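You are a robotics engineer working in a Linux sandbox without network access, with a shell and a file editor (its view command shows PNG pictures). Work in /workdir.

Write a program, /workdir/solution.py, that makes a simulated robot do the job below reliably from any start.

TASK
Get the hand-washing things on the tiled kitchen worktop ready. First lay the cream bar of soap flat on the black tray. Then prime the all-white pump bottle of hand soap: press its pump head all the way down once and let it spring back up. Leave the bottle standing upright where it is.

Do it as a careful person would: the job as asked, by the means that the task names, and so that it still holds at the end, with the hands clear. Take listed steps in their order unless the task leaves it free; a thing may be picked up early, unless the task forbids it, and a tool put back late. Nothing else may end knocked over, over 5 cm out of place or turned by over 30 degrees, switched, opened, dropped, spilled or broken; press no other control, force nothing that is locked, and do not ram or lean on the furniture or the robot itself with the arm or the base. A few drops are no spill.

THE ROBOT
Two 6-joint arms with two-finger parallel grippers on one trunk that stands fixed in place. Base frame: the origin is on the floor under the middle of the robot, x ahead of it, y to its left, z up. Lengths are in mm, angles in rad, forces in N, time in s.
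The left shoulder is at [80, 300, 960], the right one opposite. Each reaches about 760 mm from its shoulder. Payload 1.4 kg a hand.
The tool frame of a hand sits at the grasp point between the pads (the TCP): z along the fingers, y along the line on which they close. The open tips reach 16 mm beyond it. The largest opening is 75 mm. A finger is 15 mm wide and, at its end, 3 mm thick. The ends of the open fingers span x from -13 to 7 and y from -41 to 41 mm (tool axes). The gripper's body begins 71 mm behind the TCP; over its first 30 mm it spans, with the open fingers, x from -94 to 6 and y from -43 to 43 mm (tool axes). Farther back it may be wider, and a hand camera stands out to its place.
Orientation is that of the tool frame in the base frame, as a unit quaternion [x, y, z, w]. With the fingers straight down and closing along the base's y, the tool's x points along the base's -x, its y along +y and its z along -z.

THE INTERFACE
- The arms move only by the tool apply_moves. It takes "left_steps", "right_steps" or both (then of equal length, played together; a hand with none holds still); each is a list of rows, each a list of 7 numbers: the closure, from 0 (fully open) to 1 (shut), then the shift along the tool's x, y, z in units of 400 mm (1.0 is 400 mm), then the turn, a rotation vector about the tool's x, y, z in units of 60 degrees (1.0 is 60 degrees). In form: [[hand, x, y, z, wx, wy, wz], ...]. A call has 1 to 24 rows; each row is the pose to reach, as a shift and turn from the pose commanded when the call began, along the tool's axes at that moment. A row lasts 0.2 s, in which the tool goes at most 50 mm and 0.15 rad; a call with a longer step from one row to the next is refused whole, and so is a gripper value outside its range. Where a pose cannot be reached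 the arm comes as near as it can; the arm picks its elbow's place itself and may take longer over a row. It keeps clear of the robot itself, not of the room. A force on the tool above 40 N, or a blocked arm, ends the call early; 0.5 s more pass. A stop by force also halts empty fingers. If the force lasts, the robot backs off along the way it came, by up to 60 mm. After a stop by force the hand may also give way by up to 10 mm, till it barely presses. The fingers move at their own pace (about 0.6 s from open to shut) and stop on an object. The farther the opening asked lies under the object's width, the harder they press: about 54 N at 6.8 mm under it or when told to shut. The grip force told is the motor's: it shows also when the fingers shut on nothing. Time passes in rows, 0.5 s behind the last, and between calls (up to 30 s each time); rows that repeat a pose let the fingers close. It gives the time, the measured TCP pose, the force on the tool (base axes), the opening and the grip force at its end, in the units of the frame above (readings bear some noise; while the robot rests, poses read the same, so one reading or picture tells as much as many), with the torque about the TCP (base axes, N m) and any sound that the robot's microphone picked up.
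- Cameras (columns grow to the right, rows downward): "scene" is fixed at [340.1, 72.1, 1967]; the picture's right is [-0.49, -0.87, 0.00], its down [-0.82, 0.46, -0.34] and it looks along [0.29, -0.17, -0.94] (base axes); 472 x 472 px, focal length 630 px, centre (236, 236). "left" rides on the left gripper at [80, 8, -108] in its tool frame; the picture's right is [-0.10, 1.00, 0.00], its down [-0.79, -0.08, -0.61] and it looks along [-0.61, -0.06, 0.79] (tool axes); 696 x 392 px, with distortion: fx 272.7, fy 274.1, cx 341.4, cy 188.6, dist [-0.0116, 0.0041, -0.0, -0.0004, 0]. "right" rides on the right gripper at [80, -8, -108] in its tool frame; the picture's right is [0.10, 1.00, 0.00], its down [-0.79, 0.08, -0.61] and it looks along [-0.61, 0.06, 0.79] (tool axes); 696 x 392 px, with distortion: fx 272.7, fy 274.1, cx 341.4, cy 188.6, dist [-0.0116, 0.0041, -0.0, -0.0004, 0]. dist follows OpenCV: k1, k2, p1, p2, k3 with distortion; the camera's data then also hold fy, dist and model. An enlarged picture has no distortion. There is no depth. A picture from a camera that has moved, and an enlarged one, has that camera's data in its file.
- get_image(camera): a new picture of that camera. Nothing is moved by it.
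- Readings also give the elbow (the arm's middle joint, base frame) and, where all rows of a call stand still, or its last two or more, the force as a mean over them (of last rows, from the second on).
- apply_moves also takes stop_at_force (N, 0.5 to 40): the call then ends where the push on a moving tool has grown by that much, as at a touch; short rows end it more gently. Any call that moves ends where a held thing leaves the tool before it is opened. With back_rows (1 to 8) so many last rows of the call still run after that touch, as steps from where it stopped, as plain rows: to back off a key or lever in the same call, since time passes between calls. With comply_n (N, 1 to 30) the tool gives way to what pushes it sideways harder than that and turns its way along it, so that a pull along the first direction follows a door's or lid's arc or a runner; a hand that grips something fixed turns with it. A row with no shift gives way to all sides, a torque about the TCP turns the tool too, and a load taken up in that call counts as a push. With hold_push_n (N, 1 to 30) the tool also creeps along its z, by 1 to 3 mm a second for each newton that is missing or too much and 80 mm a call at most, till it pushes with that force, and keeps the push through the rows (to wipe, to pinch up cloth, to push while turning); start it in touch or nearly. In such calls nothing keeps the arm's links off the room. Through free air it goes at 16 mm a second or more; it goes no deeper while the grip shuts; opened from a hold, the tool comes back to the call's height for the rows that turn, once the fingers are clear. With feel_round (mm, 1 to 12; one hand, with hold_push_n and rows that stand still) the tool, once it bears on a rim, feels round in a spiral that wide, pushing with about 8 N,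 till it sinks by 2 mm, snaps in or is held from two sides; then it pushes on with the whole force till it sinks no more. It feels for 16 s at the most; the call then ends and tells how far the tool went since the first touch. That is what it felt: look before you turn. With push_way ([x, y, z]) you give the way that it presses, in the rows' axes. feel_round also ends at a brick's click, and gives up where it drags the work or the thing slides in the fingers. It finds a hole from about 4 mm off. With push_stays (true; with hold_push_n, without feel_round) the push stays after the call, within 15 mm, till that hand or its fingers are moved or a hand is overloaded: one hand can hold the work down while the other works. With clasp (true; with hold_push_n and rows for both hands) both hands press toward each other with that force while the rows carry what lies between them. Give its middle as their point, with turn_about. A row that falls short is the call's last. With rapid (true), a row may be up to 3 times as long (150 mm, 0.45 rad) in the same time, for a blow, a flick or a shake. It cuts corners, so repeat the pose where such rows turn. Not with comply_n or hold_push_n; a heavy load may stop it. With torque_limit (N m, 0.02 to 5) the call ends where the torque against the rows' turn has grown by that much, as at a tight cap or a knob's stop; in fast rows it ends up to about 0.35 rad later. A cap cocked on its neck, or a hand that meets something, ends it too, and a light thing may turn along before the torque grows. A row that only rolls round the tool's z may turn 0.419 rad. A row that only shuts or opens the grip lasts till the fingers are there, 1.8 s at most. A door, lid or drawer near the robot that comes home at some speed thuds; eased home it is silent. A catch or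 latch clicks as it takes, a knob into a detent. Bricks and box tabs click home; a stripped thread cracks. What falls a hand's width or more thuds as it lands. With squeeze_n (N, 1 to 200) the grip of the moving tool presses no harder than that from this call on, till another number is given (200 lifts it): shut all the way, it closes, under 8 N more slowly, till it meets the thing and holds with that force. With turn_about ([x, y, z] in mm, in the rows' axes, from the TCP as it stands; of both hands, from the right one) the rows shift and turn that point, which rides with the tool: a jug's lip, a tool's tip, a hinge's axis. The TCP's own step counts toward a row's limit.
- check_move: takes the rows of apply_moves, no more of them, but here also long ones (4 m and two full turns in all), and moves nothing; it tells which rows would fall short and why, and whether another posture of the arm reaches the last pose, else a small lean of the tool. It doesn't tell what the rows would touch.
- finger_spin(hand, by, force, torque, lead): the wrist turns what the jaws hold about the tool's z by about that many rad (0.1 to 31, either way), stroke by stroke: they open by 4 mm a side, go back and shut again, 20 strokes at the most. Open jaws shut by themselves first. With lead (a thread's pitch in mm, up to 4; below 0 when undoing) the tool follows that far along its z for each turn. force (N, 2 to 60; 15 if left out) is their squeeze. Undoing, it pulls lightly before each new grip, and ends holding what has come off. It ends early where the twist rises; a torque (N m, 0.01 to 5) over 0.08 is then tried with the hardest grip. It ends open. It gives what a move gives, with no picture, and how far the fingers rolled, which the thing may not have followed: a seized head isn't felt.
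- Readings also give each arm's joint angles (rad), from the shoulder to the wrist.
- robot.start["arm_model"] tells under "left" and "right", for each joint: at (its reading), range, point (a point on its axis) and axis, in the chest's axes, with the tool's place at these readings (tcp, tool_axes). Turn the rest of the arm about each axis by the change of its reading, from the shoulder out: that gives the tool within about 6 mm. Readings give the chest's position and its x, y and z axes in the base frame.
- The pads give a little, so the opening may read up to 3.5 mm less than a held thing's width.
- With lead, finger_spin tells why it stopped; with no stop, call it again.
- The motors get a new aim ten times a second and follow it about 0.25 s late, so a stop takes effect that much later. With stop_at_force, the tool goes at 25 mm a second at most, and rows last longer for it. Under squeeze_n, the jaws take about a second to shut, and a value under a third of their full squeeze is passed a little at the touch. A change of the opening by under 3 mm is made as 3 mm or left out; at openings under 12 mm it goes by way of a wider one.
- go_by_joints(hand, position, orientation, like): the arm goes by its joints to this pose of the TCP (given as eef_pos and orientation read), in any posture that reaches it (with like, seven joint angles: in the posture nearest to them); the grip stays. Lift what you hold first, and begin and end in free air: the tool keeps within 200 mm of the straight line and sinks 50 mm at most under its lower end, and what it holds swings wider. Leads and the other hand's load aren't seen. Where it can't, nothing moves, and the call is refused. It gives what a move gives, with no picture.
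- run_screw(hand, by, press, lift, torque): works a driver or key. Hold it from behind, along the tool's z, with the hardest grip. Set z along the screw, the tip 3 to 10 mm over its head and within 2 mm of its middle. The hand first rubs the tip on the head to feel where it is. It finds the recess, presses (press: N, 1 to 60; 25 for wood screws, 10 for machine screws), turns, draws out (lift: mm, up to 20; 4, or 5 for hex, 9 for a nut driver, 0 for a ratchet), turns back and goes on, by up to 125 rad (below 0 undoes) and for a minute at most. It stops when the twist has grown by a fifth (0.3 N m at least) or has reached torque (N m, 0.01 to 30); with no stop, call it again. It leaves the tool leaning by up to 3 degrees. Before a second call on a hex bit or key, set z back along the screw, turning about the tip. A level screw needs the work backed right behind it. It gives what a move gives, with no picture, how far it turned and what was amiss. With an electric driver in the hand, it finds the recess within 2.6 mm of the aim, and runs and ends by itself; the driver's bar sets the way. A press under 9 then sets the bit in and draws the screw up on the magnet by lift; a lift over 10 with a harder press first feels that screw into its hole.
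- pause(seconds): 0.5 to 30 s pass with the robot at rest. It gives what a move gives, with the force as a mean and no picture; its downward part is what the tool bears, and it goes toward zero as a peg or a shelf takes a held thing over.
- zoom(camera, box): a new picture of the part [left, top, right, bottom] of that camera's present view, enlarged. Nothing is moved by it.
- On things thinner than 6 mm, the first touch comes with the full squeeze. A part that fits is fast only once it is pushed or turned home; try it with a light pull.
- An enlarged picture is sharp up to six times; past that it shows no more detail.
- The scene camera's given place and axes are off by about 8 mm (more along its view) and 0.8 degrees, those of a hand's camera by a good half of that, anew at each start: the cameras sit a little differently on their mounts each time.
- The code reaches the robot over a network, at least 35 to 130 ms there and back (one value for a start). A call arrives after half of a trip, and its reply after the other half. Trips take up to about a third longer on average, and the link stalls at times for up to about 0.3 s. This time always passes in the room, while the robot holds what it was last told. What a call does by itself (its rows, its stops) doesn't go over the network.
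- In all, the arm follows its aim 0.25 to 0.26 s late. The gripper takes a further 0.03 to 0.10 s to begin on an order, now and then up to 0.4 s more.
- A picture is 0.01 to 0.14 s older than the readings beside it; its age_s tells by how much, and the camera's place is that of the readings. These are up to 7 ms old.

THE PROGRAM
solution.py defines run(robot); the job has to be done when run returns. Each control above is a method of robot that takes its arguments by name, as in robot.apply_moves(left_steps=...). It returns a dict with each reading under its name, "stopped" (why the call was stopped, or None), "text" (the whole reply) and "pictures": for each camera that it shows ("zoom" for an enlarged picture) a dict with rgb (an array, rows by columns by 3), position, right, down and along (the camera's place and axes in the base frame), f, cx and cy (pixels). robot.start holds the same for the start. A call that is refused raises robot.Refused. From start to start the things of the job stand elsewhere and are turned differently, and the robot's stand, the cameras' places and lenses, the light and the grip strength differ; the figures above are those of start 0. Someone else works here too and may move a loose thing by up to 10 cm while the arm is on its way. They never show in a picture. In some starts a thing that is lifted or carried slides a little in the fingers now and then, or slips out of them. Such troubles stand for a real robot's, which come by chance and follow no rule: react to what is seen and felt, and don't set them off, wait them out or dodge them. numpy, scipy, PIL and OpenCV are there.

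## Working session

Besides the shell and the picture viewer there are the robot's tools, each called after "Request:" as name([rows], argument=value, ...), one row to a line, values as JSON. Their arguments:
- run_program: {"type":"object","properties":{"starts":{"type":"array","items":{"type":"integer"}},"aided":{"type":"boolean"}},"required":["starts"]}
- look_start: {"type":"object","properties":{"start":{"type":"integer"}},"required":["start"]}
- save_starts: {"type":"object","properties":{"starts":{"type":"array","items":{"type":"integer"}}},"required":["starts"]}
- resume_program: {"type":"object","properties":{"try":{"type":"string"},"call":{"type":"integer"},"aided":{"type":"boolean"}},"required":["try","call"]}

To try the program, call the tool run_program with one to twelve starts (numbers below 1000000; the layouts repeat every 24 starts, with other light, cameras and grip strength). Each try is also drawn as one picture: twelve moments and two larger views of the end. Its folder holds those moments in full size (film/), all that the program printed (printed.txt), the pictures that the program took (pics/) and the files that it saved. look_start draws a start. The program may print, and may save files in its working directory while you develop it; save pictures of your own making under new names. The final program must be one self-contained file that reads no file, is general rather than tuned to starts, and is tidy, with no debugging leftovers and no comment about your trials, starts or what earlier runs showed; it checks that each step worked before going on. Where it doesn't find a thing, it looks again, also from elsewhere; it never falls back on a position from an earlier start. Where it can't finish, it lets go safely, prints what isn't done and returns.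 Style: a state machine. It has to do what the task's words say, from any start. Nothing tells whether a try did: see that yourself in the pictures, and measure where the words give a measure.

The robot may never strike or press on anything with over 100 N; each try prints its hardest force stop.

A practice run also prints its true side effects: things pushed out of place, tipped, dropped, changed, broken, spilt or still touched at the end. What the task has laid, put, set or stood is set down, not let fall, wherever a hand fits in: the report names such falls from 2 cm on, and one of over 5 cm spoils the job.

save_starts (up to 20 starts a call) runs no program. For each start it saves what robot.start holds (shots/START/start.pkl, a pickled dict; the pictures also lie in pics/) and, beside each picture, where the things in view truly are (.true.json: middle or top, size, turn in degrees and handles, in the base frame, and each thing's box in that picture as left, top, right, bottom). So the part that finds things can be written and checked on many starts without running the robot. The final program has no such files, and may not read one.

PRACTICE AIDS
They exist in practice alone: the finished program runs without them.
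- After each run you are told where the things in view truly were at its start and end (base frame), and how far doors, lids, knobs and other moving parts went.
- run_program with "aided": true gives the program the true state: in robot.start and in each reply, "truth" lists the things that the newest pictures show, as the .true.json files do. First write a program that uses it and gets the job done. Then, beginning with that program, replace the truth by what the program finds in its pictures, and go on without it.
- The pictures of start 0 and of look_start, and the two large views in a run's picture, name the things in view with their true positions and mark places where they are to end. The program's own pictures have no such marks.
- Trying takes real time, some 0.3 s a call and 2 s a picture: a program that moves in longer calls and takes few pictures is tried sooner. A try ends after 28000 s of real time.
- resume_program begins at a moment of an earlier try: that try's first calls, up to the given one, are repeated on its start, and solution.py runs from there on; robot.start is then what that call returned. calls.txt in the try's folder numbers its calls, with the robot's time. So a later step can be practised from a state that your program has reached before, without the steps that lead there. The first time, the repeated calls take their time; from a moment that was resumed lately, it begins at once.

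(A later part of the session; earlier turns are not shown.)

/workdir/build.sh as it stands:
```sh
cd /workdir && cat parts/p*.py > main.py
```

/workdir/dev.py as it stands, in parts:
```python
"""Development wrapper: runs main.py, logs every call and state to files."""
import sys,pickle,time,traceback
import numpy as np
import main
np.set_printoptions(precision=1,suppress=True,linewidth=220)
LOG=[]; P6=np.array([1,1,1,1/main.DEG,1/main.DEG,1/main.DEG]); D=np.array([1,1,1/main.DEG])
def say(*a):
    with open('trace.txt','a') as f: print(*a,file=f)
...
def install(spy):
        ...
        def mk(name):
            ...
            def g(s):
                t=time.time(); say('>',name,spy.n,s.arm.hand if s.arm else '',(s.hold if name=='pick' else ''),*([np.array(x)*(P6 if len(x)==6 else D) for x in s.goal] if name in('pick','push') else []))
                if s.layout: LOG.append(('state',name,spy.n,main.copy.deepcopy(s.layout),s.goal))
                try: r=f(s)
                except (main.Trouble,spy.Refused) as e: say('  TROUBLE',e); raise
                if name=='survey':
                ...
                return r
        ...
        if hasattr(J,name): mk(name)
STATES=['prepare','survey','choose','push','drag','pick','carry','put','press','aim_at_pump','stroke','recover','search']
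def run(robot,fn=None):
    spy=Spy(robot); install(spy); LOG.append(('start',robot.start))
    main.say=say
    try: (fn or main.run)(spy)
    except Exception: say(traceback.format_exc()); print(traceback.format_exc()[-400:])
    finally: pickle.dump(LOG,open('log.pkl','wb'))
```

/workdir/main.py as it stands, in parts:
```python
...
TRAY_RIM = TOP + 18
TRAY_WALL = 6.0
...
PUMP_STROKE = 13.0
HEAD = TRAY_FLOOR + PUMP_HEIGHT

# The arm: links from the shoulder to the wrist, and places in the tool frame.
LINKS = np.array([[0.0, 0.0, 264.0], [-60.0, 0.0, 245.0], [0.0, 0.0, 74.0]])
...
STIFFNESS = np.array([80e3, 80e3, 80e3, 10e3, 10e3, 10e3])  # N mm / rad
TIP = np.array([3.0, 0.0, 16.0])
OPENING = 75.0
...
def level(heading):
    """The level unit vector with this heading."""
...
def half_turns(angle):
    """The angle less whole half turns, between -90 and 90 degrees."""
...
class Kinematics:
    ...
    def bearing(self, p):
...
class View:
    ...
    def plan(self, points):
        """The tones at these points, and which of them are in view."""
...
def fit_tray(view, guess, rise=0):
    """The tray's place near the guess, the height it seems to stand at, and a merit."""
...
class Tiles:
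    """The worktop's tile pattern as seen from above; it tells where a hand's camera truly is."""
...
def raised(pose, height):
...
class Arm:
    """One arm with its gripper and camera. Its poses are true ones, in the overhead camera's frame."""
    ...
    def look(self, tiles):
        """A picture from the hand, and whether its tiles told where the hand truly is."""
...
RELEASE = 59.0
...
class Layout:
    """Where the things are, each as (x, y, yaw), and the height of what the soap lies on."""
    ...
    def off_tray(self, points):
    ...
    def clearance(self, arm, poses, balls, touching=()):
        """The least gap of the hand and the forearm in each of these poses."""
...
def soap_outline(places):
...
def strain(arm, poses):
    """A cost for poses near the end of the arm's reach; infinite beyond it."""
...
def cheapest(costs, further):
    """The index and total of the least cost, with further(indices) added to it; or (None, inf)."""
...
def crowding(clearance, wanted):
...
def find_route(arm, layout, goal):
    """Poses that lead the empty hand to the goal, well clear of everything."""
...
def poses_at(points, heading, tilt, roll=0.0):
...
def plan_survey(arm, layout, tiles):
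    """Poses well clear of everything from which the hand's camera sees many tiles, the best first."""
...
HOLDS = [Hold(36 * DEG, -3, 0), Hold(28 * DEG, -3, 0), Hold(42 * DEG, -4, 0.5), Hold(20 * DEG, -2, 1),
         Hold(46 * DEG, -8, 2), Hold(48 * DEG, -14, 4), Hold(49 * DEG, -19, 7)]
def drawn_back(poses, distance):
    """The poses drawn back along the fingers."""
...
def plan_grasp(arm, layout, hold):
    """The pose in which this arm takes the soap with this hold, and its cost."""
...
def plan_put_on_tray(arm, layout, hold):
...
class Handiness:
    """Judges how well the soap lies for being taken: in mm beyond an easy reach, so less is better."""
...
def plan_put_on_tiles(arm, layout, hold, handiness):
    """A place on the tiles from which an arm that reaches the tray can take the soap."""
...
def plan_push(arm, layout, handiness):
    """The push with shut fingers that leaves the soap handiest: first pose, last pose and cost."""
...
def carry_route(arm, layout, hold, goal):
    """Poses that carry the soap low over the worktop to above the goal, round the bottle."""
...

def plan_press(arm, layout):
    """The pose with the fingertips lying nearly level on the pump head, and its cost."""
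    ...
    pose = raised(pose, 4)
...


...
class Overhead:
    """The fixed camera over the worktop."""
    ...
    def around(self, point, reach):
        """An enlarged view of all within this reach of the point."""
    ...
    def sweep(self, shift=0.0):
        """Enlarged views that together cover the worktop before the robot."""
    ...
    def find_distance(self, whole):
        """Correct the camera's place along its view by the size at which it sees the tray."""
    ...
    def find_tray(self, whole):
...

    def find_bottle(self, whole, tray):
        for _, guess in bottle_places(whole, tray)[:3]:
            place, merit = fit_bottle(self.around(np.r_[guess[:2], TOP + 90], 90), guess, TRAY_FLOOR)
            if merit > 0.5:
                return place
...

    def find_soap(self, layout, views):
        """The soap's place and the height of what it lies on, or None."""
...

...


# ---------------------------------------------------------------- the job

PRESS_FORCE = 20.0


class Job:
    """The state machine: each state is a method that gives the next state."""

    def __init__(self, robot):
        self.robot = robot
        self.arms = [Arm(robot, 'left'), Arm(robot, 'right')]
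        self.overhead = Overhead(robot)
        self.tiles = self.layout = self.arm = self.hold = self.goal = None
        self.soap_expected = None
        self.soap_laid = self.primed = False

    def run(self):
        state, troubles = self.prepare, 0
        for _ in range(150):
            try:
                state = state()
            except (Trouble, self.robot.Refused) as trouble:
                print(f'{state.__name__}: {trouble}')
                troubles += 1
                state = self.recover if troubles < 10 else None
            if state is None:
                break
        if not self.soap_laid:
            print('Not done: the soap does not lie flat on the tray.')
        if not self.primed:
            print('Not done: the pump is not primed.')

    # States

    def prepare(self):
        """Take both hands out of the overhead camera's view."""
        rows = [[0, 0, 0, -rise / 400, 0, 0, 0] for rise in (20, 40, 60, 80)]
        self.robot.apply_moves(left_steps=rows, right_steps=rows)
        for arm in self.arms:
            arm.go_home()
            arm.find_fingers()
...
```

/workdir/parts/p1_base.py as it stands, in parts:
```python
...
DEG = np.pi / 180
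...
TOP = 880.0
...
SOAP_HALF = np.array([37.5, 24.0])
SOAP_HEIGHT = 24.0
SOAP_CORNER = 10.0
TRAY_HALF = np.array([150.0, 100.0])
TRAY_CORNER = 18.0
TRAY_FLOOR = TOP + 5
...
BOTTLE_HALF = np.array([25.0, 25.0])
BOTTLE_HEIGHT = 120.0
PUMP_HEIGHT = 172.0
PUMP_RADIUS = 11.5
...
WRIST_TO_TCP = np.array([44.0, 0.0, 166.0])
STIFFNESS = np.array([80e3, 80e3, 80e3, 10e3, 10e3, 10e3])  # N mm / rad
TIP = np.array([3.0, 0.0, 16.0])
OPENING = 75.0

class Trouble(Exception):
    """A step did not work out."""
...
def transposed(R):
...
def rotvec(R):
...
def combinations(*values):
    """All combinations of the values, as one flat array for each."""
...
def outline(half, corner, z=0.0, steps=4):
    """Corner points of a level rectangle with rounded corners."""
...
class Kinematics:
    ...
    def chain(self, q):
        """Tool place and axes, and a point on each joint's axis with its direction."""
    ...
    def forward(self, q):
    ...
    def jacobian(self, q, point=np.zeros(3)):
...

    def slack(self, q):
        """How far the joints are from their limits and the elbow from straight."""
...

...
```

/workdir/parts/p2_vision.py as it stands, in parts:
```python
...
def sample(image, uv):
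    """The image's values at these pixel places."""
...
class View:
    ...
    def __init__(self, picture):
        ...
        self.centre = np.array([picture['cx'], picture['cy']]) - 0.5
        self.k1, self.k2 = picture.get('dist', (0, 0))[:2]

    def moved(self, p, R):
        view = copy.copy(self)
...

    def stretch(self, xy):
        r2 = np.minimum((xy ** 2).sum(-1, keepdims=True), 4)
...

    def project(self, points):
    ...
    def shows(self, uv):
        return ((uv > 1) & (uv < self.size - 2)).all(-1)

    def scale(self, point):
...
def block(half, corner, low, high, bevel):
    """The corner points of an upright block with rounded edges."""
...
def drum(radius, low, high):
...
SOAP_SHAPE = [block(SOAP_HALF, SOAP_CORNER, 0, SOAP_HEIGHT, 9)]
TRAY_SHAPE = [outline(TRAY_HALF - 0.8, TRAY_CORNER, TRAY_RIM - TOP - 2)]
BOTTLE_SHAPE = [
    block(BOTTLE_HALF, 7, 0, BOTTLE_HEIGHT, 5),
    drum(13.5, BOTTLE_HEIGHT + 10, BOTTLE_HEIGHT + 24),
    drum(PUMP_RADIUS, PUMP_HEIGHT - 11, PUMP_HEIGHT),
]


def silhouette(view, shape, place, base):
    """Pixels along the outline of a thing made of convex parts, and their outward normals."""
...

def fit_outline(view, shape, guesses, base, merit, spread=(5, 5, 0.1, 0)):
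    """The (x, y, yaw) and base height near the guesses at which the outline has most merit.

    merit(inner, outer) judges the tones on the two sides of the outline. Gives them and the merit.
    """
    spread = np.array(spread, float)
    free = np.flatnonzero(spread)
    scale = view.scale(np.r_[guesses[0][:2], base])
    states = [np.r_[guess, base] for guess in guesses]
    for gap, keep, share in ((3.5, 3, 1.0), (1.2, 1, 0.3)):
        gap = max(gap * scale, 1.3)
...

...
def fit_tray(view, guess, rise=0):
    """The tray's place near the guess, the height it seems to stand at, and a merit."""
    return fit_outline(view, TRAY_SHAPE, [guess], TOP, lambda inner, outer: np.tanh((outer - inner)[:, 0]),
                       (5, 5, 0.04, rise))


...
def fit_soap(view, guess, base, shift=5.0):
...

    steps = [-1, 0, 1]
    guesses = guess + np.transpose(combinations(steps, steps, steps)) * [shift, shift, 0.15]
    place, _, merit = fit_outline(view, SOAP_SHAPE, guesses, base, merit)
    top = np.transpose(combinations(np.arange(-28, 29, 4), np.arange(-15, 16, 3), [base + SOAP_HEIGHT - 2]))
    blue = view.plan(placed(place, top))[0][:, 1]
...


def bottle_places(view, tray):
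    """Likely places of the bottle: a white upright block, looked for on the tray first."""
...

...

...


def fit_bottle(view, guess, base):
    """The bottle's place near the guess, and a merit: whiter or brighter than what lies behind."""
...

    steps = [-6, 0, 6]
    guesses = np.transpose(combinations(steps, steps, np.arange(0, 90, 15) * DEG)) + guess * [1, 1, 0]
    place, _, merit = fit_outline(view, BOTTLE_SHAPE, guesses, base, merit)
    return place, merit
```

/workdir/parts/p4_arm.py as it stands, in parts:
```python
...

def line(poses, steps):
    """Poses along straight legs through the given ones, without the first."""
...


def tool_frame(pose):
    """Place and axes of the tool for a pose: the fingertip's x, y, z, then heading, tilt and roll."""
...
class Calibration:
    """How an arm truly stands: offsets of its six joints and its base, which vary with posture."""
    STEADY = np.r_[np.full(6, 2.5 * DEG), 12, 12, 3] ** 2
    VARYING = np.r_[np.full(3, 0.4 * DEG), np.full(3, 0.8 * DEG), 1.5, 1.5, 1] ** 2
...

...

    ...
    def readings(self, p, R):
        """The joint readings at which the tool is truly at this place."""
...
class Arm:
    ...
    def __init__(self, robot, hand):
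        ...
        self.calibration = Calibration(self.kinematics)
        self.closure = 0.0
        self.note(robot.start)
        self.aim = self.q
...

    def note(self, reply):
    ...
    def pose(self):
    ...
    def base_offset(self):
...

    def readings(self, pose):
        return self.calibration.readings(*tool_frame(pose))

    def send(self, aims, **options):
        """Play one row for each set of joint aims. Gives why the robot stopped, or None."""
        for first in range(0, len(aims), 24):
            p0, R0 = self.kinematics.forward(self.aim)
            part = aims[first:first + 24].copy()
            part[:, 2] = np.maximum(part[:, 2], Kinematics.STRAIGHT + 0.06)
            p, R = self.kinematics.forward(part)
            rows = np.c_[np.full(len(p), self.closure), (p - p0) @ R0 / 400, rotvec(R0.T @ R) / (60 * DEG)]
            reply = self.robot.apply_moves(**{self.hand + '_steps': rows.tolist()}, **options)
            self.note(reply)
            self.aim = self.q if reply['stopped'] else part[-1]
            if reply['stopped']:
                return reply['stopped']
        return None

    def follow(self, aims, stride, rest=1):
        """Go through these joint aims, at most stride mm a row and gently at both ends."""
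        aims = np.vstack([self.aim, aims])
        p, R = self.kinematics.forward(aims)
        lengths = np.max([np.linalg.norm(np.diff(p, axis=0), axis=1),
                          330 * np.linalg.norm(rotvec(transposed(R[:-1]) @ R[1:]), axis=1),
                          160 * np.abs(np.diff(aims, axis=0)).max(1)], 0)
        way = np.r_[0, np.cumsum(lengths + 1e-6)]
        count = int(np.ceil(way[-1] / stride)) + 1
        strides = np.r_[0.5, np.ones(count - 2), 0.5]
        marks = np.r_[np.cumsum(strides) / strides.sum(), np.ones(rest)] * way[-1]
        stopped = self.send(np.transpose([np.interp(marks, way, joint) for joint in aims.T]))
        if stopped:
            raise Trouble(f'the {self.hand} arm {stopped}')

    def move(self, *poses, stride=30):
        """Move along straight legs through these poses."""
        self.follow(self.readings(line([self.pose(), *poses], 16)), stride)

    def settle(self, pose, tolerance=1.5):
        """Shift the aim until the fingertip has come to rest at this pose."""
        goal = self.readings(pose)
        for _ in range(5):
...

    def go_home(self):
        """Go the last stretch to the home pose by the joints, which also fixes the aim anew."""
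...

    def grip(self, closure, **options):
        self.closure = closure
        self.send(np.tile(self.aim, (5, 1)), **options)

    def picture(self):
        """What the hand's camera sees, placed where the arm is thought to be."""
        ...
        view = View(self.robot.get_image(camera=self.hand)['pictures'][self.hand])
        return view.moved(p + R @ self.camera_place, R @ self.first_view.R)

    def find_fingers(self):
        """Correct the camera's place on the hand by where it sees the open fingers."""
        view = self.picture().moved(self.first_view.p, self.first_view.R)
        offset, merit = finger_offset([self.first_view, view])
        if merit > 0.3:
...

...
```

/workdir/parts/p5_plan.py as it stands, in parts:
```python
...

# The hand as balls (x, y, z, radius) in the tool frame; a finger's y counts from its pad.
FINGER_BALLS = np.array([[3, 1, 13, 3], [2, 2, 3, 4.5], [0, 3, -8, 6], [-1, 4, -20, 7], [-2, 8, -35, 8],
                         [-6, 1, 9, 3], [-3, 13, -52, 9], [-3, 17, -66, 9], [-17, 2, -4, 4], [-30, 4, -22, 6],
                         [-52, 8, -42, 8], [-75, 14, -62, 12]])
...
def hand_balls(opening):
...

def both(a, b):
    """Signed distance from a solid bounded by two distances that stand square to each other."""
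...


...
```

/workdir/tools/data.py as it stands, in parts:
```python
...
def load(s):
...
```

View /workdir/view/a.png

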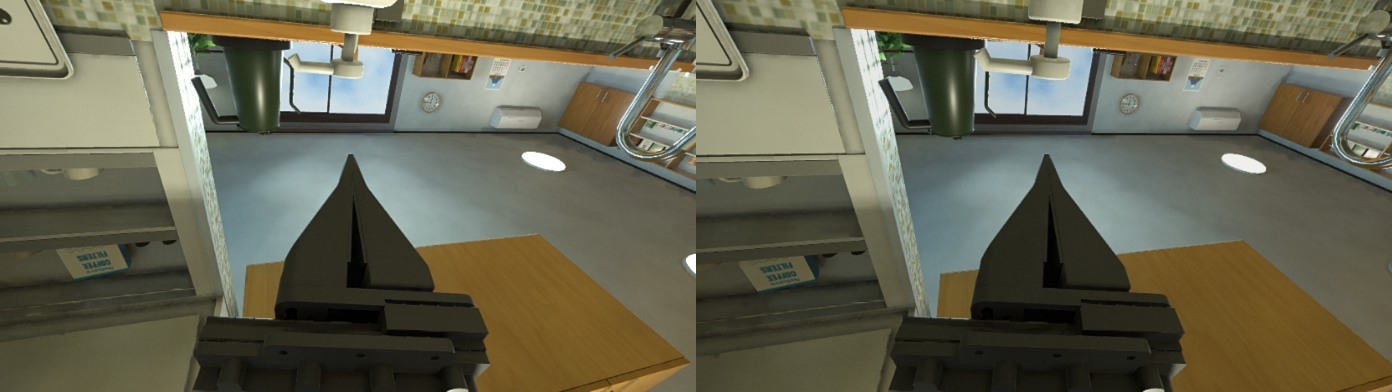

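```bash
cd /workdir && python - <<'E'
import re
def sub(path, old, new, count=1):
    s=open(path).read()
    assert s.count(old)>=1, (path, old)
    open(path,'w').write(s.replace(old,new) if count==0 else s.replace(old,new,count))

p='parts/p1_base.py'
sub(p,'''STIFFNESS = np.array([80e3, 80e3, 80e3, 10e3, 10e3, 10e3])  # N mm / rad
''','''STIFFNESS = np.array([80e3, 80e3, 80e3, 10e3, 10e3, 10e3])  # N mm / rad
PLAY = np.radians([0.15, 1.0, 0.3, 0.4, 0.2, 0.2])  # how far friction keeps a joint behind its aim
''')
sub(p,'''SOAP_CORNER = 10.0
''','''SOAP_CORNER = 10.0
SOAP_WEIGHT = 0.8
''')
sub(p,'''    def slack(self, q):''','''    def bent(self, q):
        """The posture with the elbow kept from straight and the hand's height and attitude as they are."""
        return q + np.multiply.outer(np.maximum(self.STRAIGHT + 0.14 - q[..., 2], 0), [0, -0.49, 1, -0.51, 0, 0])

    def give(self, q, force):
        """How far the soft joints' aims have to lead for the fingertip to push upward with this force."""
        return self.jacobian(q, TIP)[..., 2, :] * np.asarray(force)[..., None] / STIFFNESS

    def slack(self, q):''')

p='parts/p2_vision.py'
sub(p,'''        self.k1, self.k2 = picture.get('dist', (0, 0))[:2]
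''','''        self.k1, self.k2 = picture.get('dist', (0, 0))[:2]
        self.hidden = None
''')
sub(p,'''    def stretch(self, xy):''','''    def behind(self, balls):
        """The view without what these balls (x, y, z, radius) hide."""
        view = copy.copy(self)
        view.hidden = np.zeros(self.tones.shape[:2], np.float32)
        depths = (balls[:, :3] - self.p) @ self.R[:, 2]
        for (u, v), radius, depth in zip(self.project(balls[:, :3]), balls[:, 3], depths):
            if depth > radius:
                cv2.circle(view.hidden, (round(u), round(v)), round(self.focal[0] * radius / depth), 1, -1)
        return view

    def stretch(self, xy):''')
sub(p,'''        return ((uv > 1) & (uv < self.size - 2)).all(-1)
''','''        inside = ((uv > 1) & (uv < self.size - 2)).all(-1)
        return inside if self.hidden is None else inside & (sample(self.hidden, uv) == 0)
''')
sub(p,'''BOTTLE_SHAPE = [
    block(BOTTLE_HALF, 7, 0, BOTTLE_HEIGHT, 5),
    drum(13.5, BOTTLE_HEIGHT + 10, BOTTLE_HEIGHT + 24),
    drum(PUMP_RADIUS, PUMP_HEIGHT - 11, PUMP_HEIGHT),
]
''','''PUMP_SHAPE = [drum(PUMP_RADIUS, PUMP_HEIGHT - 11, PUMP_HEIGHT), drum(13.5, BOTTLE_HEIGHT + 10, BOTTLE_HEIGHT + 24),
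              drum(4, BOTTLE_HEIGHT + 20, PUMP_HEIGHT - 5)]
BOTTLE_SHAPE = [block(BOTTLE_HALF, 7, 0, BOTTLE_HEIGHT, 5), *PUMP_SHAPE[:2]]
''')
sub(p,'''def fit_outline(view, shape, guesses, base, merit, spread=(5, 5, 0.1, 0)):
    """The (x, y, yaw) and base height near the guesses at which the outline has most merit.

    merit(inner, outer) judges the tones on the two sides of the outline. Gives them and the merit.
    """
    spread = np.array(spread, float)
    free = np.flatnonzero(spread)
    scale = view.scale(np.r_[guesses[0][:2], base])
    states = [np.r_[guess, base] for guess in guesses]
''','''def share_in_sight(view, shape, place, base):
    """How much of a thing's outline the view would show."""
    return len(silhouette(view, shape, place, base)[0]) / (64 + 32 * len(shape))


def fit_outline(view, shape, guess, merit, spread, offsets=([0], [0], [0], [0])):
    """The place and base height at which the outline has most merit, and that merit.

    The search begins at the guess (x, y, yaw, base height) with all combinations of the offsets.
    merit(inner, outer) judges the tones on the two sides of the outline.
    """
    spread = np.array(spread, float)
    free = np.flatnonzero(spread)
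    scale = view.scale(guess[[0, 1, 3]])
    states = list(guess + np.transpose(combinations(*offsets)))
''')
sub(p,'''    return fit_outline(view, TRAY_SHAPE, [guess], TOP, lambda inner, outer: np.tanh((outer - inner)[:, 0]),
                       (5, 5, 0.04, rise))''','''    return fit_outline(view, TRAY_SHAPE, np.r_[guess, TOP], lambda inner, outer: np.tanh((outer - inner)[:, 0]),
                       (5, 5, 0.04, rise))''')
sub(p,'''    steps = [-1, 0, 1]
    guesses = guess + np.transpose(combinations(steps, steps, steps)) * [shift, shift, 0.15]
    place, _, merit = fit_outline(view, SOAP_SHAPE, guesses, base, merit)
''','''    offsets = np.outer([shift, shift, 0.15], [-1, 0, 1])
    place, _, merit = fit_outline(view, SOAP_SHAPE, np.r_[guess, base], merit, (5, 5, 0.1, 0), (*offsets, [0]))
''')
sub(p,'''def bottle_places(view, tray):''','''def fit_soap_nearby(view, guess, base):
    """The soap's place in a hand camera's view, where it is partly in shadow, and a merit."""
    offsets = np.outer([4, 4, 0.08], [-1, 0, 1])
    place, _, merit = fit_outline(view, SOAP_SHAPE, np.r_[guess, base], contrast, (3, 3, 0.06, 0), (*offsets, [0]))
    return place, merit


def bottle_places(view, tray):''')
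sub(p,'''def fit_bottle(view, guess, base):''','''def fit_bottle(view, guess):''')
sub(p,'''    steps = [-6, 0, 6]
    guesses = np.transpose(combinations(steps, steps, np.arange(0, 90, 15) * DEG)) + guess * [1, 1, 0]
    place, _, merit = fit_outline(view, BOTTLE_SHAPE, guesses, base, merit)
    return place, merit
''','''    offsets = [-6, 0, 6], [-6, 0, 6], np.arange(0, 90, 15) * DEG, [0]
    place, _, merit = fit_outline(view, BOTTLE_SHAPE, np.r_[guess, TRAY_FLOOR], merit, (5, 5, 0.1, 0), offsets)
    return place, merit


def fit_pump(view, head, search):
    """The middle of the pump head's top as a hand's camera sees it near the given point, and a merit."""
    steps = np.linspace(-search, search, 5)
    place, base, merit = fit_outline(view, PUMP_SHAPE, np.r_[head[:2], 0, head[2] - PUMP_HEIGHT], contrast,
                                     (3, 3, 0, 3), (steps, steps, [0], steps))
    return np.r_[place[:2], base + PUMP_HEIGHT], merit
''')

p='parts/p4_arm.py'
sub(p,'''    STEADY = np.r_[np.full(6, 2.5 * DEG), 12, 12, 3] ** 2''','''    STEADY = np.r_[np.radians([1.2, 1.0, 1.2, 3.5, 2.5, 2.5]), 16, 16, 4] ** 2''')
sub(p,'''        self.closure = 0.0
''','''        self.closure = self.load = 0.0
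''')
s=open(p).read()
a=s.index('    def readings(self, pose):'); b=s.index('    def go_home(self):')
s=s[:a]+'''    def readings(self, pose):
        return self.kinematics.bent(self.calibration.readings(*tool_frame(pose)))

    def holds_soap(self):
        return self.closure == 1 and 2 * SOAP_HALF[1] - 8 < self.opening < 2 * SOAP_HALF[1] + 12

    def balls(self):
        """The arm and what it holds as generous balls (x, y, z, radius)."""
        p, R, joints, _ = self.kinematics.chain(self.q + self.calibration.offsets(self.q)[:6])
        links, hand = line(joints[1:5], 6), hand_balls(self.opening)
        if self.holds_soap():
            hand = np.r_[hand, [[*TIP, 40]]]
        return np.c_[np.r_[links, p + hand[:, :3] @ R.T] + self.base_offset(),
                     np.r_[np.full(len(links), 50), hand[:, 3] + 10]]

    def send(self, aims, **options):
        """Play one row for each set of joint aims. Gives why the robot stopped, or None."""
        for first in range(0, len(aims), 24):
            p0, R0 = self.kinematics.forward(self.aim)
            part = self.kinematics.bent(aims[first:first + 24])
            p, R = self.kinematics.forward(part)
            rows = np.c_[np.full(len(p), self.closure), (p - p0) @ R0 / 400, rotvec(R0.T @ R) / (60 * DEG)]
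            reply = self.robot.apply_moves(**{self.hand + '_steps': rows.tolist()}, **options)
            self.note(reply)
            self.aim = self.q if reply['stopped'] else part[-1]
            if reply['stopped']:
                return reply['stopped']
        return None

    def follow(self, aims, stride):
        """Go through these joint aims, at most stride mm a row and gently at both ends."""
        aims = np.vstack([self.aim, aims])
        p, R = self.kinematics.forward(aims)
        lengths = np.max([np.linalg.norm(np.diff(p, axis=0), axis=1),
                          330 * np.linalg.norm(rotvec(transposed(R[:-1]) @ R[1:]), axis=1),
                          160 * np.abs(np.diff(aims, axis=0)).max(1)], 0)
        way = np.r_[0, np.cumsum(lengths + 1e-6)]
        strides = np.r_[0.5, np.ones(int(way[-1] / stride)), 0.5]
        marks = np.r_[np.cumsum(strides) / strides.sum(), 1] * way[-1]
        stopped = self.send(np.transpose([np.interp(marks, way, joint) for joint in aims.T]))
        if stopped:
            raise Trouble(f'the {self.hand} arm {stopped}')

    def move(self, *poses, stride=30):
        """Move along straight legs through these poses; the aims lead by the joints' friction and load."""
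        goals = self.readings(line([self.pose(), *poses], max(32 // len(poses), 2)))
        lead, aims = self.aim - self.q - self.kinematics.give(self.q, self.load), []
        for goal, step in zip(goals, np.diff([self.q, *goals], axis=0)):
            lead = np.clip(lead + 3 * step, -PLAY, PLAY)
            aims.append(goal + lead)
        self.follow(aims + self.kinematics.give(goals, self.load), stride)

    def settle(self, pose, tolerance=2.0):
        """Shift the aim until the fingertip has come to rest at this pose."""
        goal = self.readings(pose)
        for _ in range(5):
            if np.linalg.norm(self.kinematics.jacobian(goal, TIP)[:3] @ (goal - self.q)) < tolerance:
                break
            self.follow([self.aim + goal - self.q], 10)

'''+s[b:]
s=s.replace('''        self.closure = closure
        self.send(np.tile(self.aim, (5, 1)), **options)
''','''        self.closure = closure
        self.send(np.tile(self.aim, (5, 1)))
        self.load = SOAP_WEIGHT * self.holds_soap()
''').replace('def grip(self, closure, **options):','def grip(self, closure):')
s=s.replace('''        return view.moved(p + R @ self.camera_place, R @ self.first_view.R)

    def find_fingers''','''        fingers = hand_balls(self.opening)[:2 * len(FINGER_BALLS)]
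        view = view.moved(p + R @ self.camera_place, R @ self.first_view.R)
        return view.behind(np.c_[p + fingers[:, :3] @ R.T, fingers[:, 3] + 3])

    def find_fingers''')
s=s.replace('''        view = self.picture().moved(self.first_view.p, self.first_view.R)
''','''        view = self.picture().moved(self.first_view.p, self.first_view.R)
''')
# the hand's balls belong with the arm
q=open('parts/p5_plan.py').read()
a=q.index('# The hand as balls'); b=q.index('def both(a, b):')
balls=q[a:b]; open('parts/p5_plan.py','w').write(q[:a]+q[b:])
s=s.replace('def line(poses, steps):',balls+'def line(poses, steps):')
open(p,'w').write(s)
E
sed -n 1,12p parts/p5_plan.py; sed -n 1,30p parts/p4_arm.py
```

```text
# ---------------------------------------------------------------- keeping clear

def both(a, b):
    """Signed distance from a solid bounded by two distances that stand square to each other."""
    return np.hypot(np.maximum(a, 0), np.maximum(b, 0)) + np.minimum(np.maximum(a, b), 0)


@dataclass
class Layout:
    """Where the things are, each as (x, y, yaw), and the height of what the soap lies on."""


# ---------------------------------------------------------------- moving an arm

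# The hand as balls (x, y, z, radius) in the tool frame; a finger's y counts from its pad.
FINGER_BALLS = np.array([[3, 1, 13, 3], [2, 2, 3, 4.5], [0, 3, -8, 6], [-1, 4, -20, 7], [-2, 8, -35, 8],
                         [-6, 1, 9, 3], [-3, 13, -52, 9], [-3, 17, -66, 9], [-17, 2, -4, 4], [-30, 4, -22, 6],
                         [-52, 8, -42, 8], [-75, 14, -62, 12]])
BODY_BALLS = np.r_[np.transpose(combinations([-86, -44, -2], [-35, 0, 35], [-79], [9])),
                   np.transpose(combinations([-82, -6], [-32, 32], [-97], [13])),
                   [[80, -10, -108, 19], [80, 10, -108, 19], [55, 0, -115, 14], [28, 0, -118, 15],
                    [-44, 0, -125, 36], [-44, 0, -166, 40]]]
FOREARM_RADIUS = 39.0
RELEASE = 59.0


def hand_balls(opening):
    fingers = [(FINGER_BALLS + [0, opening / 2, 0, 0]) * [1, side, 1, 1] for side in (1, -1)]
    return np.vstack(fingers + [BODY_BALLS])


def line(poses, steps):
    """Poses along straight legs through the given ones, without the first."""
    poses = np.asarray(poses, float)
    shares = np.linspace(0, 1, steps + 1)[1:, None]
    return np.concatenate([a + (b - a) * shares for a, b in zip(poses[:-1], poses[1:])])


def tool_frame(pose):
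    """Place and axes of the tool for a pose: the fingertip's x, y, z, then heading, tilt and roll."""
```

```bash
cd /workdir && python - <<'E'
p='parts/p5_plan.py'
s=open(p).read()
a=s.index('def plan_press(arm, layout):')
s=s[:a]+'''def press_force(arm, q):
    """The force to press with: as much as any pump needs, as far as the soft wrist can give it."""
    return np.minimum(PRESS_FORCE, WRIST_GIVE / np.abs(arm.kinematics.give(q, 1.0)[..., 3]))


def plan_press(arm, layout, head):
    """The pose with the shut fingertips lying nearly level on the pump head, and its cost.

    Fingers that come from the side are nearer to the wrist's axis, and so can press harder.
    """
    swing, tilt, beyond = combinations(np.arange(-40, 41, 10), np.arange(76, 101, 3), [4, 1, -2])
    heading = arm.kinematics.bearing(head) + swing * DEG
    poses = poses_at(head + beyond[:, None] * level(heading), heading, tilt * DEG)
    poses = raised(poses, 4 + np.maximum(tilt - 90, 0) / 5)
    weak = PRESS_FORCE - press_force(arm, arm.joints(poses))
    costs = weak + ((tilt - 82) / 6) ** 2 + (swing / 30) ** 2 + (4 - beyond) ** 2 / 4 + strain(arm, raised(poses, 10))
    balls = hand_balls(0)

    def further(k):
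        stops = raised(poses[k], -PUMP_STROKE), raised(drawn_back(poses[k], 90), 15)
        return crowding(np.min([layout.clearance(arm, stop, balls, ['pump']) for stop in stops], 0), 15)

    best, cost = cheapest(costs, further)
    return (None if best is None else poses[best]), cost
'''
open(p,'w').write(s)

p='parts/p1_base.py'
s=open(p).read()
s=s.replace('''HEAD = TRAY_FLOOR + PUMP_HEIGHT
''','''HEAD = TRAY_FLOOR + PUMP_HEIGHT
PRESS_FORCE = 27.0
''').replace('''TIP = np.array''','''WRIST_GIVE = 0.55  # a joint much farther from its aim counts as blocked
TIP = np.array''')
open(p,'w').write(s)

p='parts/p6_job.py'
s=open(p).read()
s=s.replace('''guess[:2], TOP + 90], 90), guess, TRAY_FLOOR)
            if merit > 0.5:''','''guess[:2], TOP + 90], 90).behind(balls), guess)
            if merit > 0.5:''').replace('def find_bottle(self, whole, tray):','def find_bottle(self, whole, tray, balls):')
s=s.replace('''    def find_soap(self, layout, views):''','''    def find_things(self, balls=np.zeros((0, 4))):
        """The tray's and the bottle's places, in a view of which these balls hide a part."""
        whole = self.whole().behind(balls)
        tray = self.find_tray(whole)
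        return tray, self.find_bottle(whole, tray, balls)

    def confirms(self, layout, balls):
        """Whether the tray and the bottle are still in their places, as far as they can be seen."""
        view = self.around(np.r_[layout.tray[:2], TOP + 40], 190).behind(balls)
        tray, _, merit = fit_tray(view, layout.tray)
        note('watch', tray - layout.tray, merit, share_in_sight(view, TRAY_SHAPE, layout.tray, TOP))
        if merit < 0.4 or shift(tray, layout.tray) > 4:
            return False
        share = share_in_sight(view, BOTTLE_SHAPE, layout.bottle, TRAY_FLOOR)
        bottle, merit = fit_bottle(view, layout.bottle)
        note('     ', bottle - layout.bottle, merit, share)
        return share < 0.25 or merit > 0.4 and shift(bottle, layout.bottle, 0) < 4

    def find_soap(self, layout, views):''')
a=s.index('# ---------------------------------------------------------------- the job')
s=s[:a]+'''# ---------------------------------------------------------------- the job

def note(*a):
    pass


def shift(place, former, radius=100):
    """How far a thing has moved, counting its turn at this radius."""
    return np.linalg.norm(place[:2] - former[:2]) + radius * abs(half_turns(place[2] - former[2]))


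class Job:
    """The state machine: each state is a method that gives the next state."""

    def __init__(self, robot):
        self.robot = robot
        self.arms = [Arm(robot, 'left'), Arm(robot, 'right')]
        self.overhead = Overhead(robot)
        self.tiles = self.layout = self.handiness = None
        self.arm = self.hold = self.goal = None
        self.soap_laid = self.primed = False

    def run(self):
        state, troubles = self.prepare, 0
        for _ in range(150):
            try:
                state = state()
            except (Trouble, self.robot.Refused) as trouble:
                print(f'{state.__name__}: {trouble}')
                troubles += 1
                state = self.recover if troubles < 10 else None
            if state is None:
                break
        if not self.soap_laid:
            print('Not done: the soap does not lie flat on the tray.')
        if not self.primed:
            print('Not done: the pump is not primed.')

    # States

    def prepare(self):
        """Take both hands out of the overhead camera's view."""
        rows = [[0, 0, 0, -rise / 400, 0, 0, 0] for rise in (20, 40, 60, 80)]
        self.robot.apply_moves(left_steps=rows, right_steps=rows)
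        for arm in self.arms:
            arm.go_home()
            arm.find_fingers()
        self.overhead.find_distance(self.overhead.whole())
        return self.survey

    def survey(self):
        """Find the tray, the bottle and the soap from above, and see what is left to do."""
        former, layout = self.layout, Layout(*self.overhead.find_things())
        found = None
        if former and shift(layout.tray, self.tiles.tray) < 10:
            found = self.overhead.find_soap(layout, [self.overhead.around(np.r_[former.soap[:2], TOP], 130)])
        if found is None:
            views = self.overhead.sweep()
            self.tiles = Tiles(views)
            self.tiles.tray = layout.tray
            found = self.overhead.find_soap(layout, views) or self.overhead.find_soap(layout, self.overhead.sweep(50))
        if found is None:
            raise Trouble('the soap is not in sight')
        layout.soap, layout.soap_base = found
        self.layout = layout
        self.soap_laid = layout.off_tray(soap_outline(layout.soap)).max() < -TRAY_WALL + 2
        if not all(arm.calibration.frames for arm in self.arms):
            return self.calibrate
        if not self.soap_laid:
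            return self.choose
        return None if self.primed else self.aim

    def calibrate(self):
        """Before the arms come near anything, find where their hands truly are."""
        for arm in self.arms:
            if arm.calibration.frames:
                continue
            self.arm, poses = arm, plan_survey(arm, self.layout, self.tiles)
            while len(poses) and len(arm.calibration.frames) < 2:
                self.travel(find_route(arm, self.layout, poses[0]))
                seen = arm.look(self.tiles)[1]
                poses = poses[np.abs(poses[:, 3] - poses[0, 3]) > (22 if seen else 8) * DEG]
            if not arm.calibration.frames:
                raise Trouble(f'the {arm.hand} camera does not know the tiles again')
            self.retire()
        return self.survey

    def choose(self):
        """Take the soap to the tray if an arm can; else hand it on, or first push it within reach."""
        layout = self.layout
        self.handiness = Handiness(self.arms, layout, self.tiles)
        grasps = [(cost, pose, arm, hold) for arm in self.arms for hold in HOLDS
                  for pose, cost in [plan_grasp(arm, layout, hold)] if pose is not None]
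        plans = [(cost + self.plan_delivery(arm, hold)[2], pose, arm, hold) for cost, pose, arm, hold in grasps]
        cost, *plan = min(plans, key=lambda plan: plan[0], default=[np.inf])
        if np.isfinite(cost):
            self.goal, self.arm, self.hold = plan
            return self.pick
        *goal, cost, arm = min(((*plan_push(arm, layout, self.handiness), arm) for arm in self.arms),
                               key=lambda plan: plan[2])
        if not np.isfinite(cost):
            raise Trouble('the soap is out of reach')
        self.goal, self.arm = goal, arm
        return self.push

    def push(self):
        """Slide the soap over the tiles with the shut fingers."""
        arm, (first, last) = self.arm, self.goal
        arm.grip(1)
        self.approach(raised(first, 30))
        first, last = (pose + self.sight_soap() for pose in (first, last))
        arm.move(first, stride=10)
        arm.settle(first)
        arm.move(last, stride=6)
        back = last + (first - last) * min(1, 10 / np.linalg.norm(first - last))
        arm.move(back, raised(back, 35), stride=12)
        self.retire()
        return self.survey

    def pick(self):
        """Take the soap across its width."""
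        arm = self.arm
        arm.grip(0)
        self.approach(drawn_back(self.goal, 50))
        pose = self.goal + self.sight_soap()
        arm.move(drawn_back(pose, 12), pose, stride=10)
        arm.settle(pose)
        arm.grip(1)
        self.check_hold()
        return self.carry

    def carry(self):
        """Lift the soap just clear of the tray's rim, and bring it over the place for it."""
        arm = self.arm
        lifted = arm.pose()
        lifted[2] = TRAY_RIM + self.hold.height + 15
        arm.move(lifted, stride=10)
        arm.settle(lifted, 3)
        self.check_hold()
        self.watch()
        self.goal, place, cost = self.plan_delivery(arm, self.hold)
        if not np.isfinite(cost):
            raise Trouble('there is no place for the soap within reach')
        above = np.r_[self.goal[:2], lifted[2], self.goal[3:]]
        self.travel(carry_route(arm, self.layout, self.hold, above), stride=15)
        self.layout.soap = place
        arm.look(self.tiles)
        return self.put

    def put(self):
        """Lower the soap until it rests, and let go."""
        arm, near = self.arm, raised(self.goal, 16)
        self.check_hold()
        arm.move(near, stride=8)
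        arm.settle(near)
        self.watch()
        self.check_hold()
        arm.move(raised(self.goal, -10), stride=5)
        note('put', arm.pose() - self.goal)
        arm.grip(1 - RELEASE / OPENING)
        arm.move(drawn_back(arm.pose(), 50), stride=10)
        self.retire()
        return self.survey

    def aim(self):
        """Bring the shut fingertips over the pump head, guided by the hand's camera."""
        head = np.r_[self.layout.bottle[:2], HEAD]
        pose, cost, arm = min(((*plan_press(arm, self.layout, head), arm) for arm in self.arms),
                              key=lambda plan: plan[1])
        if pose is None:
            raise Trouble('the pump is out of reach')
        self.arm = arm
        arm.grip(1)
        self.approach(raised(drawn_back(pose, 90), 15))
        for back, search in (45, 10), (0, 6), (0, 3):
            seen = self.sight_pump(head, search)
            pose, head = pose + np.r_[seen - head, 0, 0, 0], seen
            hover = raised(drawn_back(pose, back), 15)
            arm.move(hover, stride=12)
            arm.settle(hover)
        self.goal = pose, head
        return self.press

    def press(self):
        """Touch the pump head, then press it home and let it rise again in one smooth stroke."""
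        arm, (pose, head) = self.arm, self.goal
        arm.move(raised(pose, -12), stride=5)
        touch = arm.pose()
        note('touch', touch - pose)
        if not self.rests_on(pose):
            raise Trouble('the fingers have missed the pump head')
        shares = np.r_[np.linspace(0, 1, 12)[1:], 1, 1, 1, np.linspace(1, 0, 11)[1:]]
        forces = 1 + (press_force(arm, arm.q) - 1) * shares
        sunk = arm.readings(raised(touch, -PUMP_STROKE * np.minimum(shares / 0.6, 1)))
        arm.send(sunk + arm.kinematics.give(sunk, -forces))
        note('pressed', arm.pose() - pose, forces.max())
        if not self.rests_on(pose):
            raise Trouble('the fingers have slipped off the pump head')
        self.primed = True
        arm.move(raised(pose, 20), stride=8)
        if self.sight_pump(head, 6)[2] < head[2] - PUMP_STROKE / 2:
            print('Not done: the pump head has not come back up.')
        arm.move(raised(drawn_back(pose, 90), 20), stride=15)
        self.retire()
        return self.survey

    def recover(self):
        """Go on carrying if the soap is still held; else take the hand away and look anew."""
        arm = self.arm
        if arm is not None and arm.holds_soap():
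            return self.carry
        if arm is not None:
            arm.load = 0.0
            arm.move(raised(drawn_back(arm.pose(), 20), 20), stride=10)
            self.retire()
        return self.survey

    # Steps that several states share

    def plan_delivery(self, arm, hold):
        """Where this arm puts the soap: on the tray, or else on the tiles for the other arm."""
        if arm in self.handiness.placers:
            pose, place, cost = plan_put_on_tray(arm, self.layout, hold)
            if pose is not None:
                return pose, place, cost
        pose, place, cost = plan_put_on_tiles(arm, self.layout, hold, self.handiness)
        return pose, place, cost + 100

    def watch(self):
        """Look past the arm whether someone has moved the tray or the bottle."""
        layout, balls = self.layout, self.arm.balls()
        if self.overhead.confirms(layout, balls):
            return
        tray, bottle = self.overhead.find_things(balls)
        if max(shift(tray, layout.tray), shift(bottle, layout.bottle, 0)) > 4:
            layout.tray, layout.bottle = tray, bottle
            raise Trouble('the tray or the bottle has been moved')

    def travel(self, route, stride=30):
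        """Go along the route, and watch before each stretch that leads toward the bottle."""
        arm = self.arm
        poses = line([arm.pose(), *route], 16)
        way = np.cumsum(np.linalg.norm(np.diff([arm.pose(), *poses], axis=0)[:, :3], axis=1))
        gaps = self.layout.clearance(arm, poses, hand_balls(arm.opening), ['top', 'floor', 'rim', 'soap'])
        risky = (gaps < 100) & (np.diff(gaps, prepend=gaps[0]) < 0)
        first, watched = 0, -np.inf
        for k in np.flatnonzero(risky):
            if way[k] > watched + 80:
                if k > first:
                    arm.move(*poses[first:k], stride=stride)
                self.watch()
                first, watched = k, way[k]
        arm.move(*poses[first:], stride=stride)

    def approach(self, pose):
        self.travel(find_route(self.arm, self.layout, pose))
        self.arm.settle(pose, 3)
        self.watch()

    def retire(self):
        self.arm.move(*find_route(self.arm, self.layout, self.arm.home))
        self.arm.go_home()
        self.arm = None

    def sight_soap(self):
        """How far the hand's camera sees the soap from its known place, as a change of pose."""
        layout = self.layout
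        view, _ = self.arm.look(self.tiles)
        place, merit = fit_soap_nearby(view, layout.soap, layout.soap_base)
        note('soap', place - layout.soap, merit, share_in_sight(view, SOAP_SHAPE, layout.soap, layout.soap_base))
        if merit < 0.6 or shift(place, layout.soap, 30) > 10:
            raise Trouble('the soap is not where it was')
        return np.r_[place[:2] - layout.soap[:2], 0, 0, 0, 0]

    def sight_pump(self, head, search):
        seen, merit = fit_pump(self.arm.picture(), head, search)
        note('pump', seen - head, merit)
        if merit < 0.6 or np.linalg.norm(seen - head) > 2.5 * search:
            raise Trouble('the pump head is not where it was')
        return seen

    def rests_on(self, pose):
        miss = self.arm.pose()[:3] - pose[:3]
        return np.hypot(*miss[:2]) < 12 and abs(miss[2]) < 7

    def check_hold(self):
        if not self.arm.holds_soap():
            raise Trouble(f'the {self.arm.hand} hand does not hold the soap')


def run(robot):
    Job(robot).run()
'''
s=s.replace("        first, last = (pose + self.sight_soap() for pose in (first, last))\n","        first, last = np.array([first, last]) + self.sight_soap()\n")
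open(p,'w').write(s)

s=open('dev.py').read()
s=s.replace("*([np.array(x)*(P6 if len(x)==6 else D) for x in s.goal] if name in('pick','push') else []))","*([np.reshape(s.goal,(-1,6))*P6] if name in('pick','push','put') else [s.goal[0]*P6] if name=='press' else []))")
s=s.replace("'press','aim_at_pump','stroke','recover','search']","'press','aim','calibrate','recover','search','give_up']")
s=s.replace("    main.say=say\n","""    main.say=say
    def note(*a):
        say('   ',spy.n,*[(x*P6 if len(x)==6 else x*D if a[0]!='pump' else x) if isinstance(x,np.ndarray) else round(float(x),2) if isinstance(x,(float,np.floating)) else x for x in a])
    main.note=note
""")
open('dev.py','w').write(s)
open('solution.py','w').write("""import sys
sys.path.insert(0,'/workdir')
import dev
def run(robot):
    dev.run(robot)
""")
E
sh build.sh && python -c "import main" && python -m pyflakes main.py 2>/dev/null | head
```

```text
(no output)
```

Request:
run_program(starts=[0,2,3], aided=true)

```text
start 0: the program ran to its end; ended at 478 s after 379 calls; force stops 0; side effects: none; picture: runs/018_start0/film.png
truly, at the start (base frame, mm): bar of soap middle [654.0, 75.0, 892.0], turned -56.0 degrees; tea tray top [729.0, -204.0, 885.0], turned 86.0 degrees; hand soap pump middle [732.0, -162.0, 1050.0], slid to -0.0 (shut 0.0, open 13.0); left burner knob middle [507.0, -430.0, 780.0], turned to -0.0 degrees (shut 0.0, open 150.0); rear burner knob middle [507.0, -430.0, 700.0], turned to 0.0 degrees (shut 0.0, open 150.0); lacquer tray middle [729.0, -204.0, 889.0], turned 86.0 degrees; hand soap bottle middle [732.0, -154.0, 957.0], turned -3.0 degrees; chopstick drawer middle [702.0, -61.0, 767.0], slid to 0.0 (shut 0.0, open 400.0); right sink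 cupboard door middle [523.0, 448.0, 505.0], turned to 0.0 degrees (shut 0.0, open 100.0); fish grill drawer middle [602.0, -655.0, 704.0], slid to 0.0 (shut 0.0, open 320.0)
truly, at the end (base frame, mm): bar of soap middle [703.0, -263.0, 897.0], turned 4.0 degrees; tea tray top [729.0, -204.0, 885.0], turned 86.0 degrees; hand soap pump middle [731.0, -159.0, 1050.0], slid to -0.0 (shut 0.0, open 13.0); hand soap bottle middle [732.0, -151.0, 957.0], turned -6.0 degrees; lacquer tray middle [729.0, -204.0, 889.0], turned 86.0 degrees; chopstick drawer middle [702.0, -61.0, 767.0], slid to 0.0 (shut 0.0, open 400.0)
truly, parts that move: hand soap pump slides from 0 (shut) to 13 (open) mm: -0 at the start, -0 to 2 on the way, -0 at the end; left burner knob turns from 0 (shut) to 150 (open) degrees: -0 at the start, -0 to -0 on the way, -0 at the end; rear burner knob turns from 0 (shut) to 150 (open) degrees: 0 at the start, 0 to 0 on the way, 0 at the end; chopstick drawer slides from 0 (shut) to 400 (open) mm: 0 at the start, 0 to 0 on the way, 0 at the end; right sink cupboard door turns from 0 (shut) to 100 (open) degrees: 0 at the start, 0 to 0 on the way, 0 at the end; fish grill drawer slides from 0 (shut) to 320 (open) mm: 0 at the start, 0 to 0 on the way, 0 at the end
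aim: the pump head is not where it was
press: the fingers have slipped off the pump head
press: the fingers have slipped off the pump head
aim: the pump head is not where it was
aim: the pump head is not where it was
aim: the pump head is not where it was
aim: the pump head is not where it was
aim: the pump head is not where it was
aim: the pump head is not where it was
aim: the pump head is not where it was
Not done: the pump is not primed.

start 2: the program ran to its end; ended at 334 s after 247 calls; force stops 0; side effects: none; picture: runs/018_start2/film.png
truly, at the start (base frame, mm): bar of soap middle [627.0, 86.0, 892.0], turned -134.0 degrees; tea tray top [636.0, -260.0, 886.0], turned -77.0 degrees; hand soap pump middle [646.0, -301.0, 1051.0], slid to -0.0 (shut 0.0, open 13.0); left burner knob middle [507.0, -430.0, 780.0], turned to -0.0 degrees (shut 0.0, open 150.0); lacquer tray middle [636.0, -260.0, 890.0], turned -77.0 degrees; rear burner knob middle [507.0, -430.0, 700.0], turned to 0.0 degrees (shut 0.0, open 150.0); hand soap bottle middle [647.0, -309.0, 957.0], turned -167.0 degrees; chopstick drawer middle [702.0, -61.0, 767.0], slid to 0.0 (shut 0.0, open 400.0); right sink cupboard door middle [523.0, 448.0, 505.0], turned to 0.0 degrees (shut 0.0, open 100.0); fish grill drawer middle [602.0, -655.0, 704.0], slid to 0.0 (shut 0.0, open 320.0)
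truly, at the end (base frame, mm): bar of soap middle [657.0, -191.0, 897.0], turned 148.0 degrees; tea tray top [636.0, -260.0, 886.0], turned -77.0 degrees; hand soap pump middle [646.0, -301.0, 1051.0], slid to -0.0 (shut 0.0, open 13.0); left burner knob middle [507.0, -430.0, 780.0], turned to -0.0 degrees (shut 0.0, open 150.0); hand soap bottle middle [647.0, -309.0, 957.0], turned -167.0 degrees; lacquer tray middle [636.0, -260.0, 890.0], turned -77.0 degrees; rear burner knob middle [507.0, -430.0, 700.0], turned to 0.0 degrees (shut 0.0, open 150.0)
truly, parts that move: hand soap pump slides from 0 (shut) to 13 (open) mm: -0 at the start, -0 to 0.1 on the way, -0 at the end; left burner knob turns from 0 (shut) to 150 (open) degrees: -0 at the start, -0 to -0 on the way, -0 at the end; rear burner knob turns from 0 (shut) to 150 (open) degrees: 0 at the start, 0 to 0 on the way, 0 at the end; chopstick drawer slides from 0 (shut) to 400 (open) mm: 0 at the start, 0 to 0 on the way, 0 at the end; right sink cupboard door turns from 0 (shut) to 100 (open) degrees: 0 at the start, 0 to 0 on the way, 0 at the end; fish grill drawer slides from 0 (shut) to 320 (open) mm: 0 at the start, 0 to 0 on the way, 0 at the end
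pick: the right hand does not hold the soap
pick: the soap is not where it was
pick: the soap is not where it was
aim: the pump head is not where it was
aim: the pump head is not where it was

start 3: the program ran to its end; ended at 272 s after 199 calls; force stops 0; side effects: none; picture: runs/018_start3/film.png
truly, at the start (base frame, mm): bar of soap middle [633.0, 73.0, 892.0], turned 159.0 degrees; tea tray top [655.0, -214.0, 885.0], turned -99.0 degrees; hand soap pump middle [648.0, -255.0, 1050.0], slid to -0.0 (shut 0.0, open 13.0); left burner knob middle [507.0, -430.0, 780.0], turned to 0.0 degrees (shut 0.0, open 150.0); rear burner knob middle [507.0, -430.0, 700.0], turned to -0.0 degrees (shut 0.0, open 150.0); hand soap bottle middle [647.0, -263.0, 957.0], turned 171.0 degrees; lacquer tray middle [655.0, -214.0, 889.0], turned -99.0 degrees; chopstick drawer middle [702.0, -61.0, 767.0], slid to 0.0 (shut 0.0, open 400.0); right sink cupboard door middle [523.0, 448.0, 505.0], turned to 0.0 degrees (shut 0.0, open 100.0); fish grill drawer middle [602.0, -655.0, 704.0], slid to 0.0 (shut 0.0, open 320.0)
truly, at the end (base frame, mm): bar of soap middle [607.0, -3.0, 892.0], turned -162.0 degrees; tea tray top [655.0, -214.0, 885.0], turned -99.0 degrees; hand soap pump middle [648.0, -255.0, 1050.0], slid to -0.0 (shut 0.0, open 13.0); lacquer tray middle [655.0, -214.0, 889.0], turned -99.0 degrees; chopstick drawer middle [702.0, -61.0, 767.0], slid to 0.0 (shut 0.0, open 400.0); hand soap bottle middle [647.0, -263.0, 957.0], turned 171.0 degrees; left burner knob middle [507.0, -430.0, 780.0], turned to 0.0 degrees (shut 0.0, open 150.0)
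truly, parts that move: hand soap pump slides from 0 (shut) to 13 (open) mm: -0 at the start, -0 to -0 on the way, -0 at the end; left burner knob turns from 0 (shut) to 150 (open) degrees: 0 at the start, 0 to 0 on the way, 0 at the end; rear burner knob turns from 0 (shut) to 150 (open) degrees: -0 at the start, -0 to -0 on the way, -0 at the end; chopstick drawer slides from 0 (shut) to 400 (open) mm: 0 at the start, 0 to 0 on the way, 0 at the end; right sink cupboard door turns from 0 (shut) to 100 (open) degrees: 0 at the start, 0 to 0 on the way, 0 at the end; fish grill drawer slides from 0 (shut) to 320 (open) mm: 0 at the start, 0 to 0 on the way, 0 at the end
pick: the soap is not where it was
pick: the soap is not where it was
pick: the soap is not where it was
pick: the soap is not where it was
pick: the soap is not where it was
pick: the soap is not where it was
pick: the soap is not where it was
pick: the soap is not where it was
pick: the soap is not where it was
carry: the right arm stopped in row 9 (right hand): the held thing left the tool; the commanded pose is now the measured one
Not done: the soap does not lie flat on the tray.
Not done: the pump is not primed.
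```

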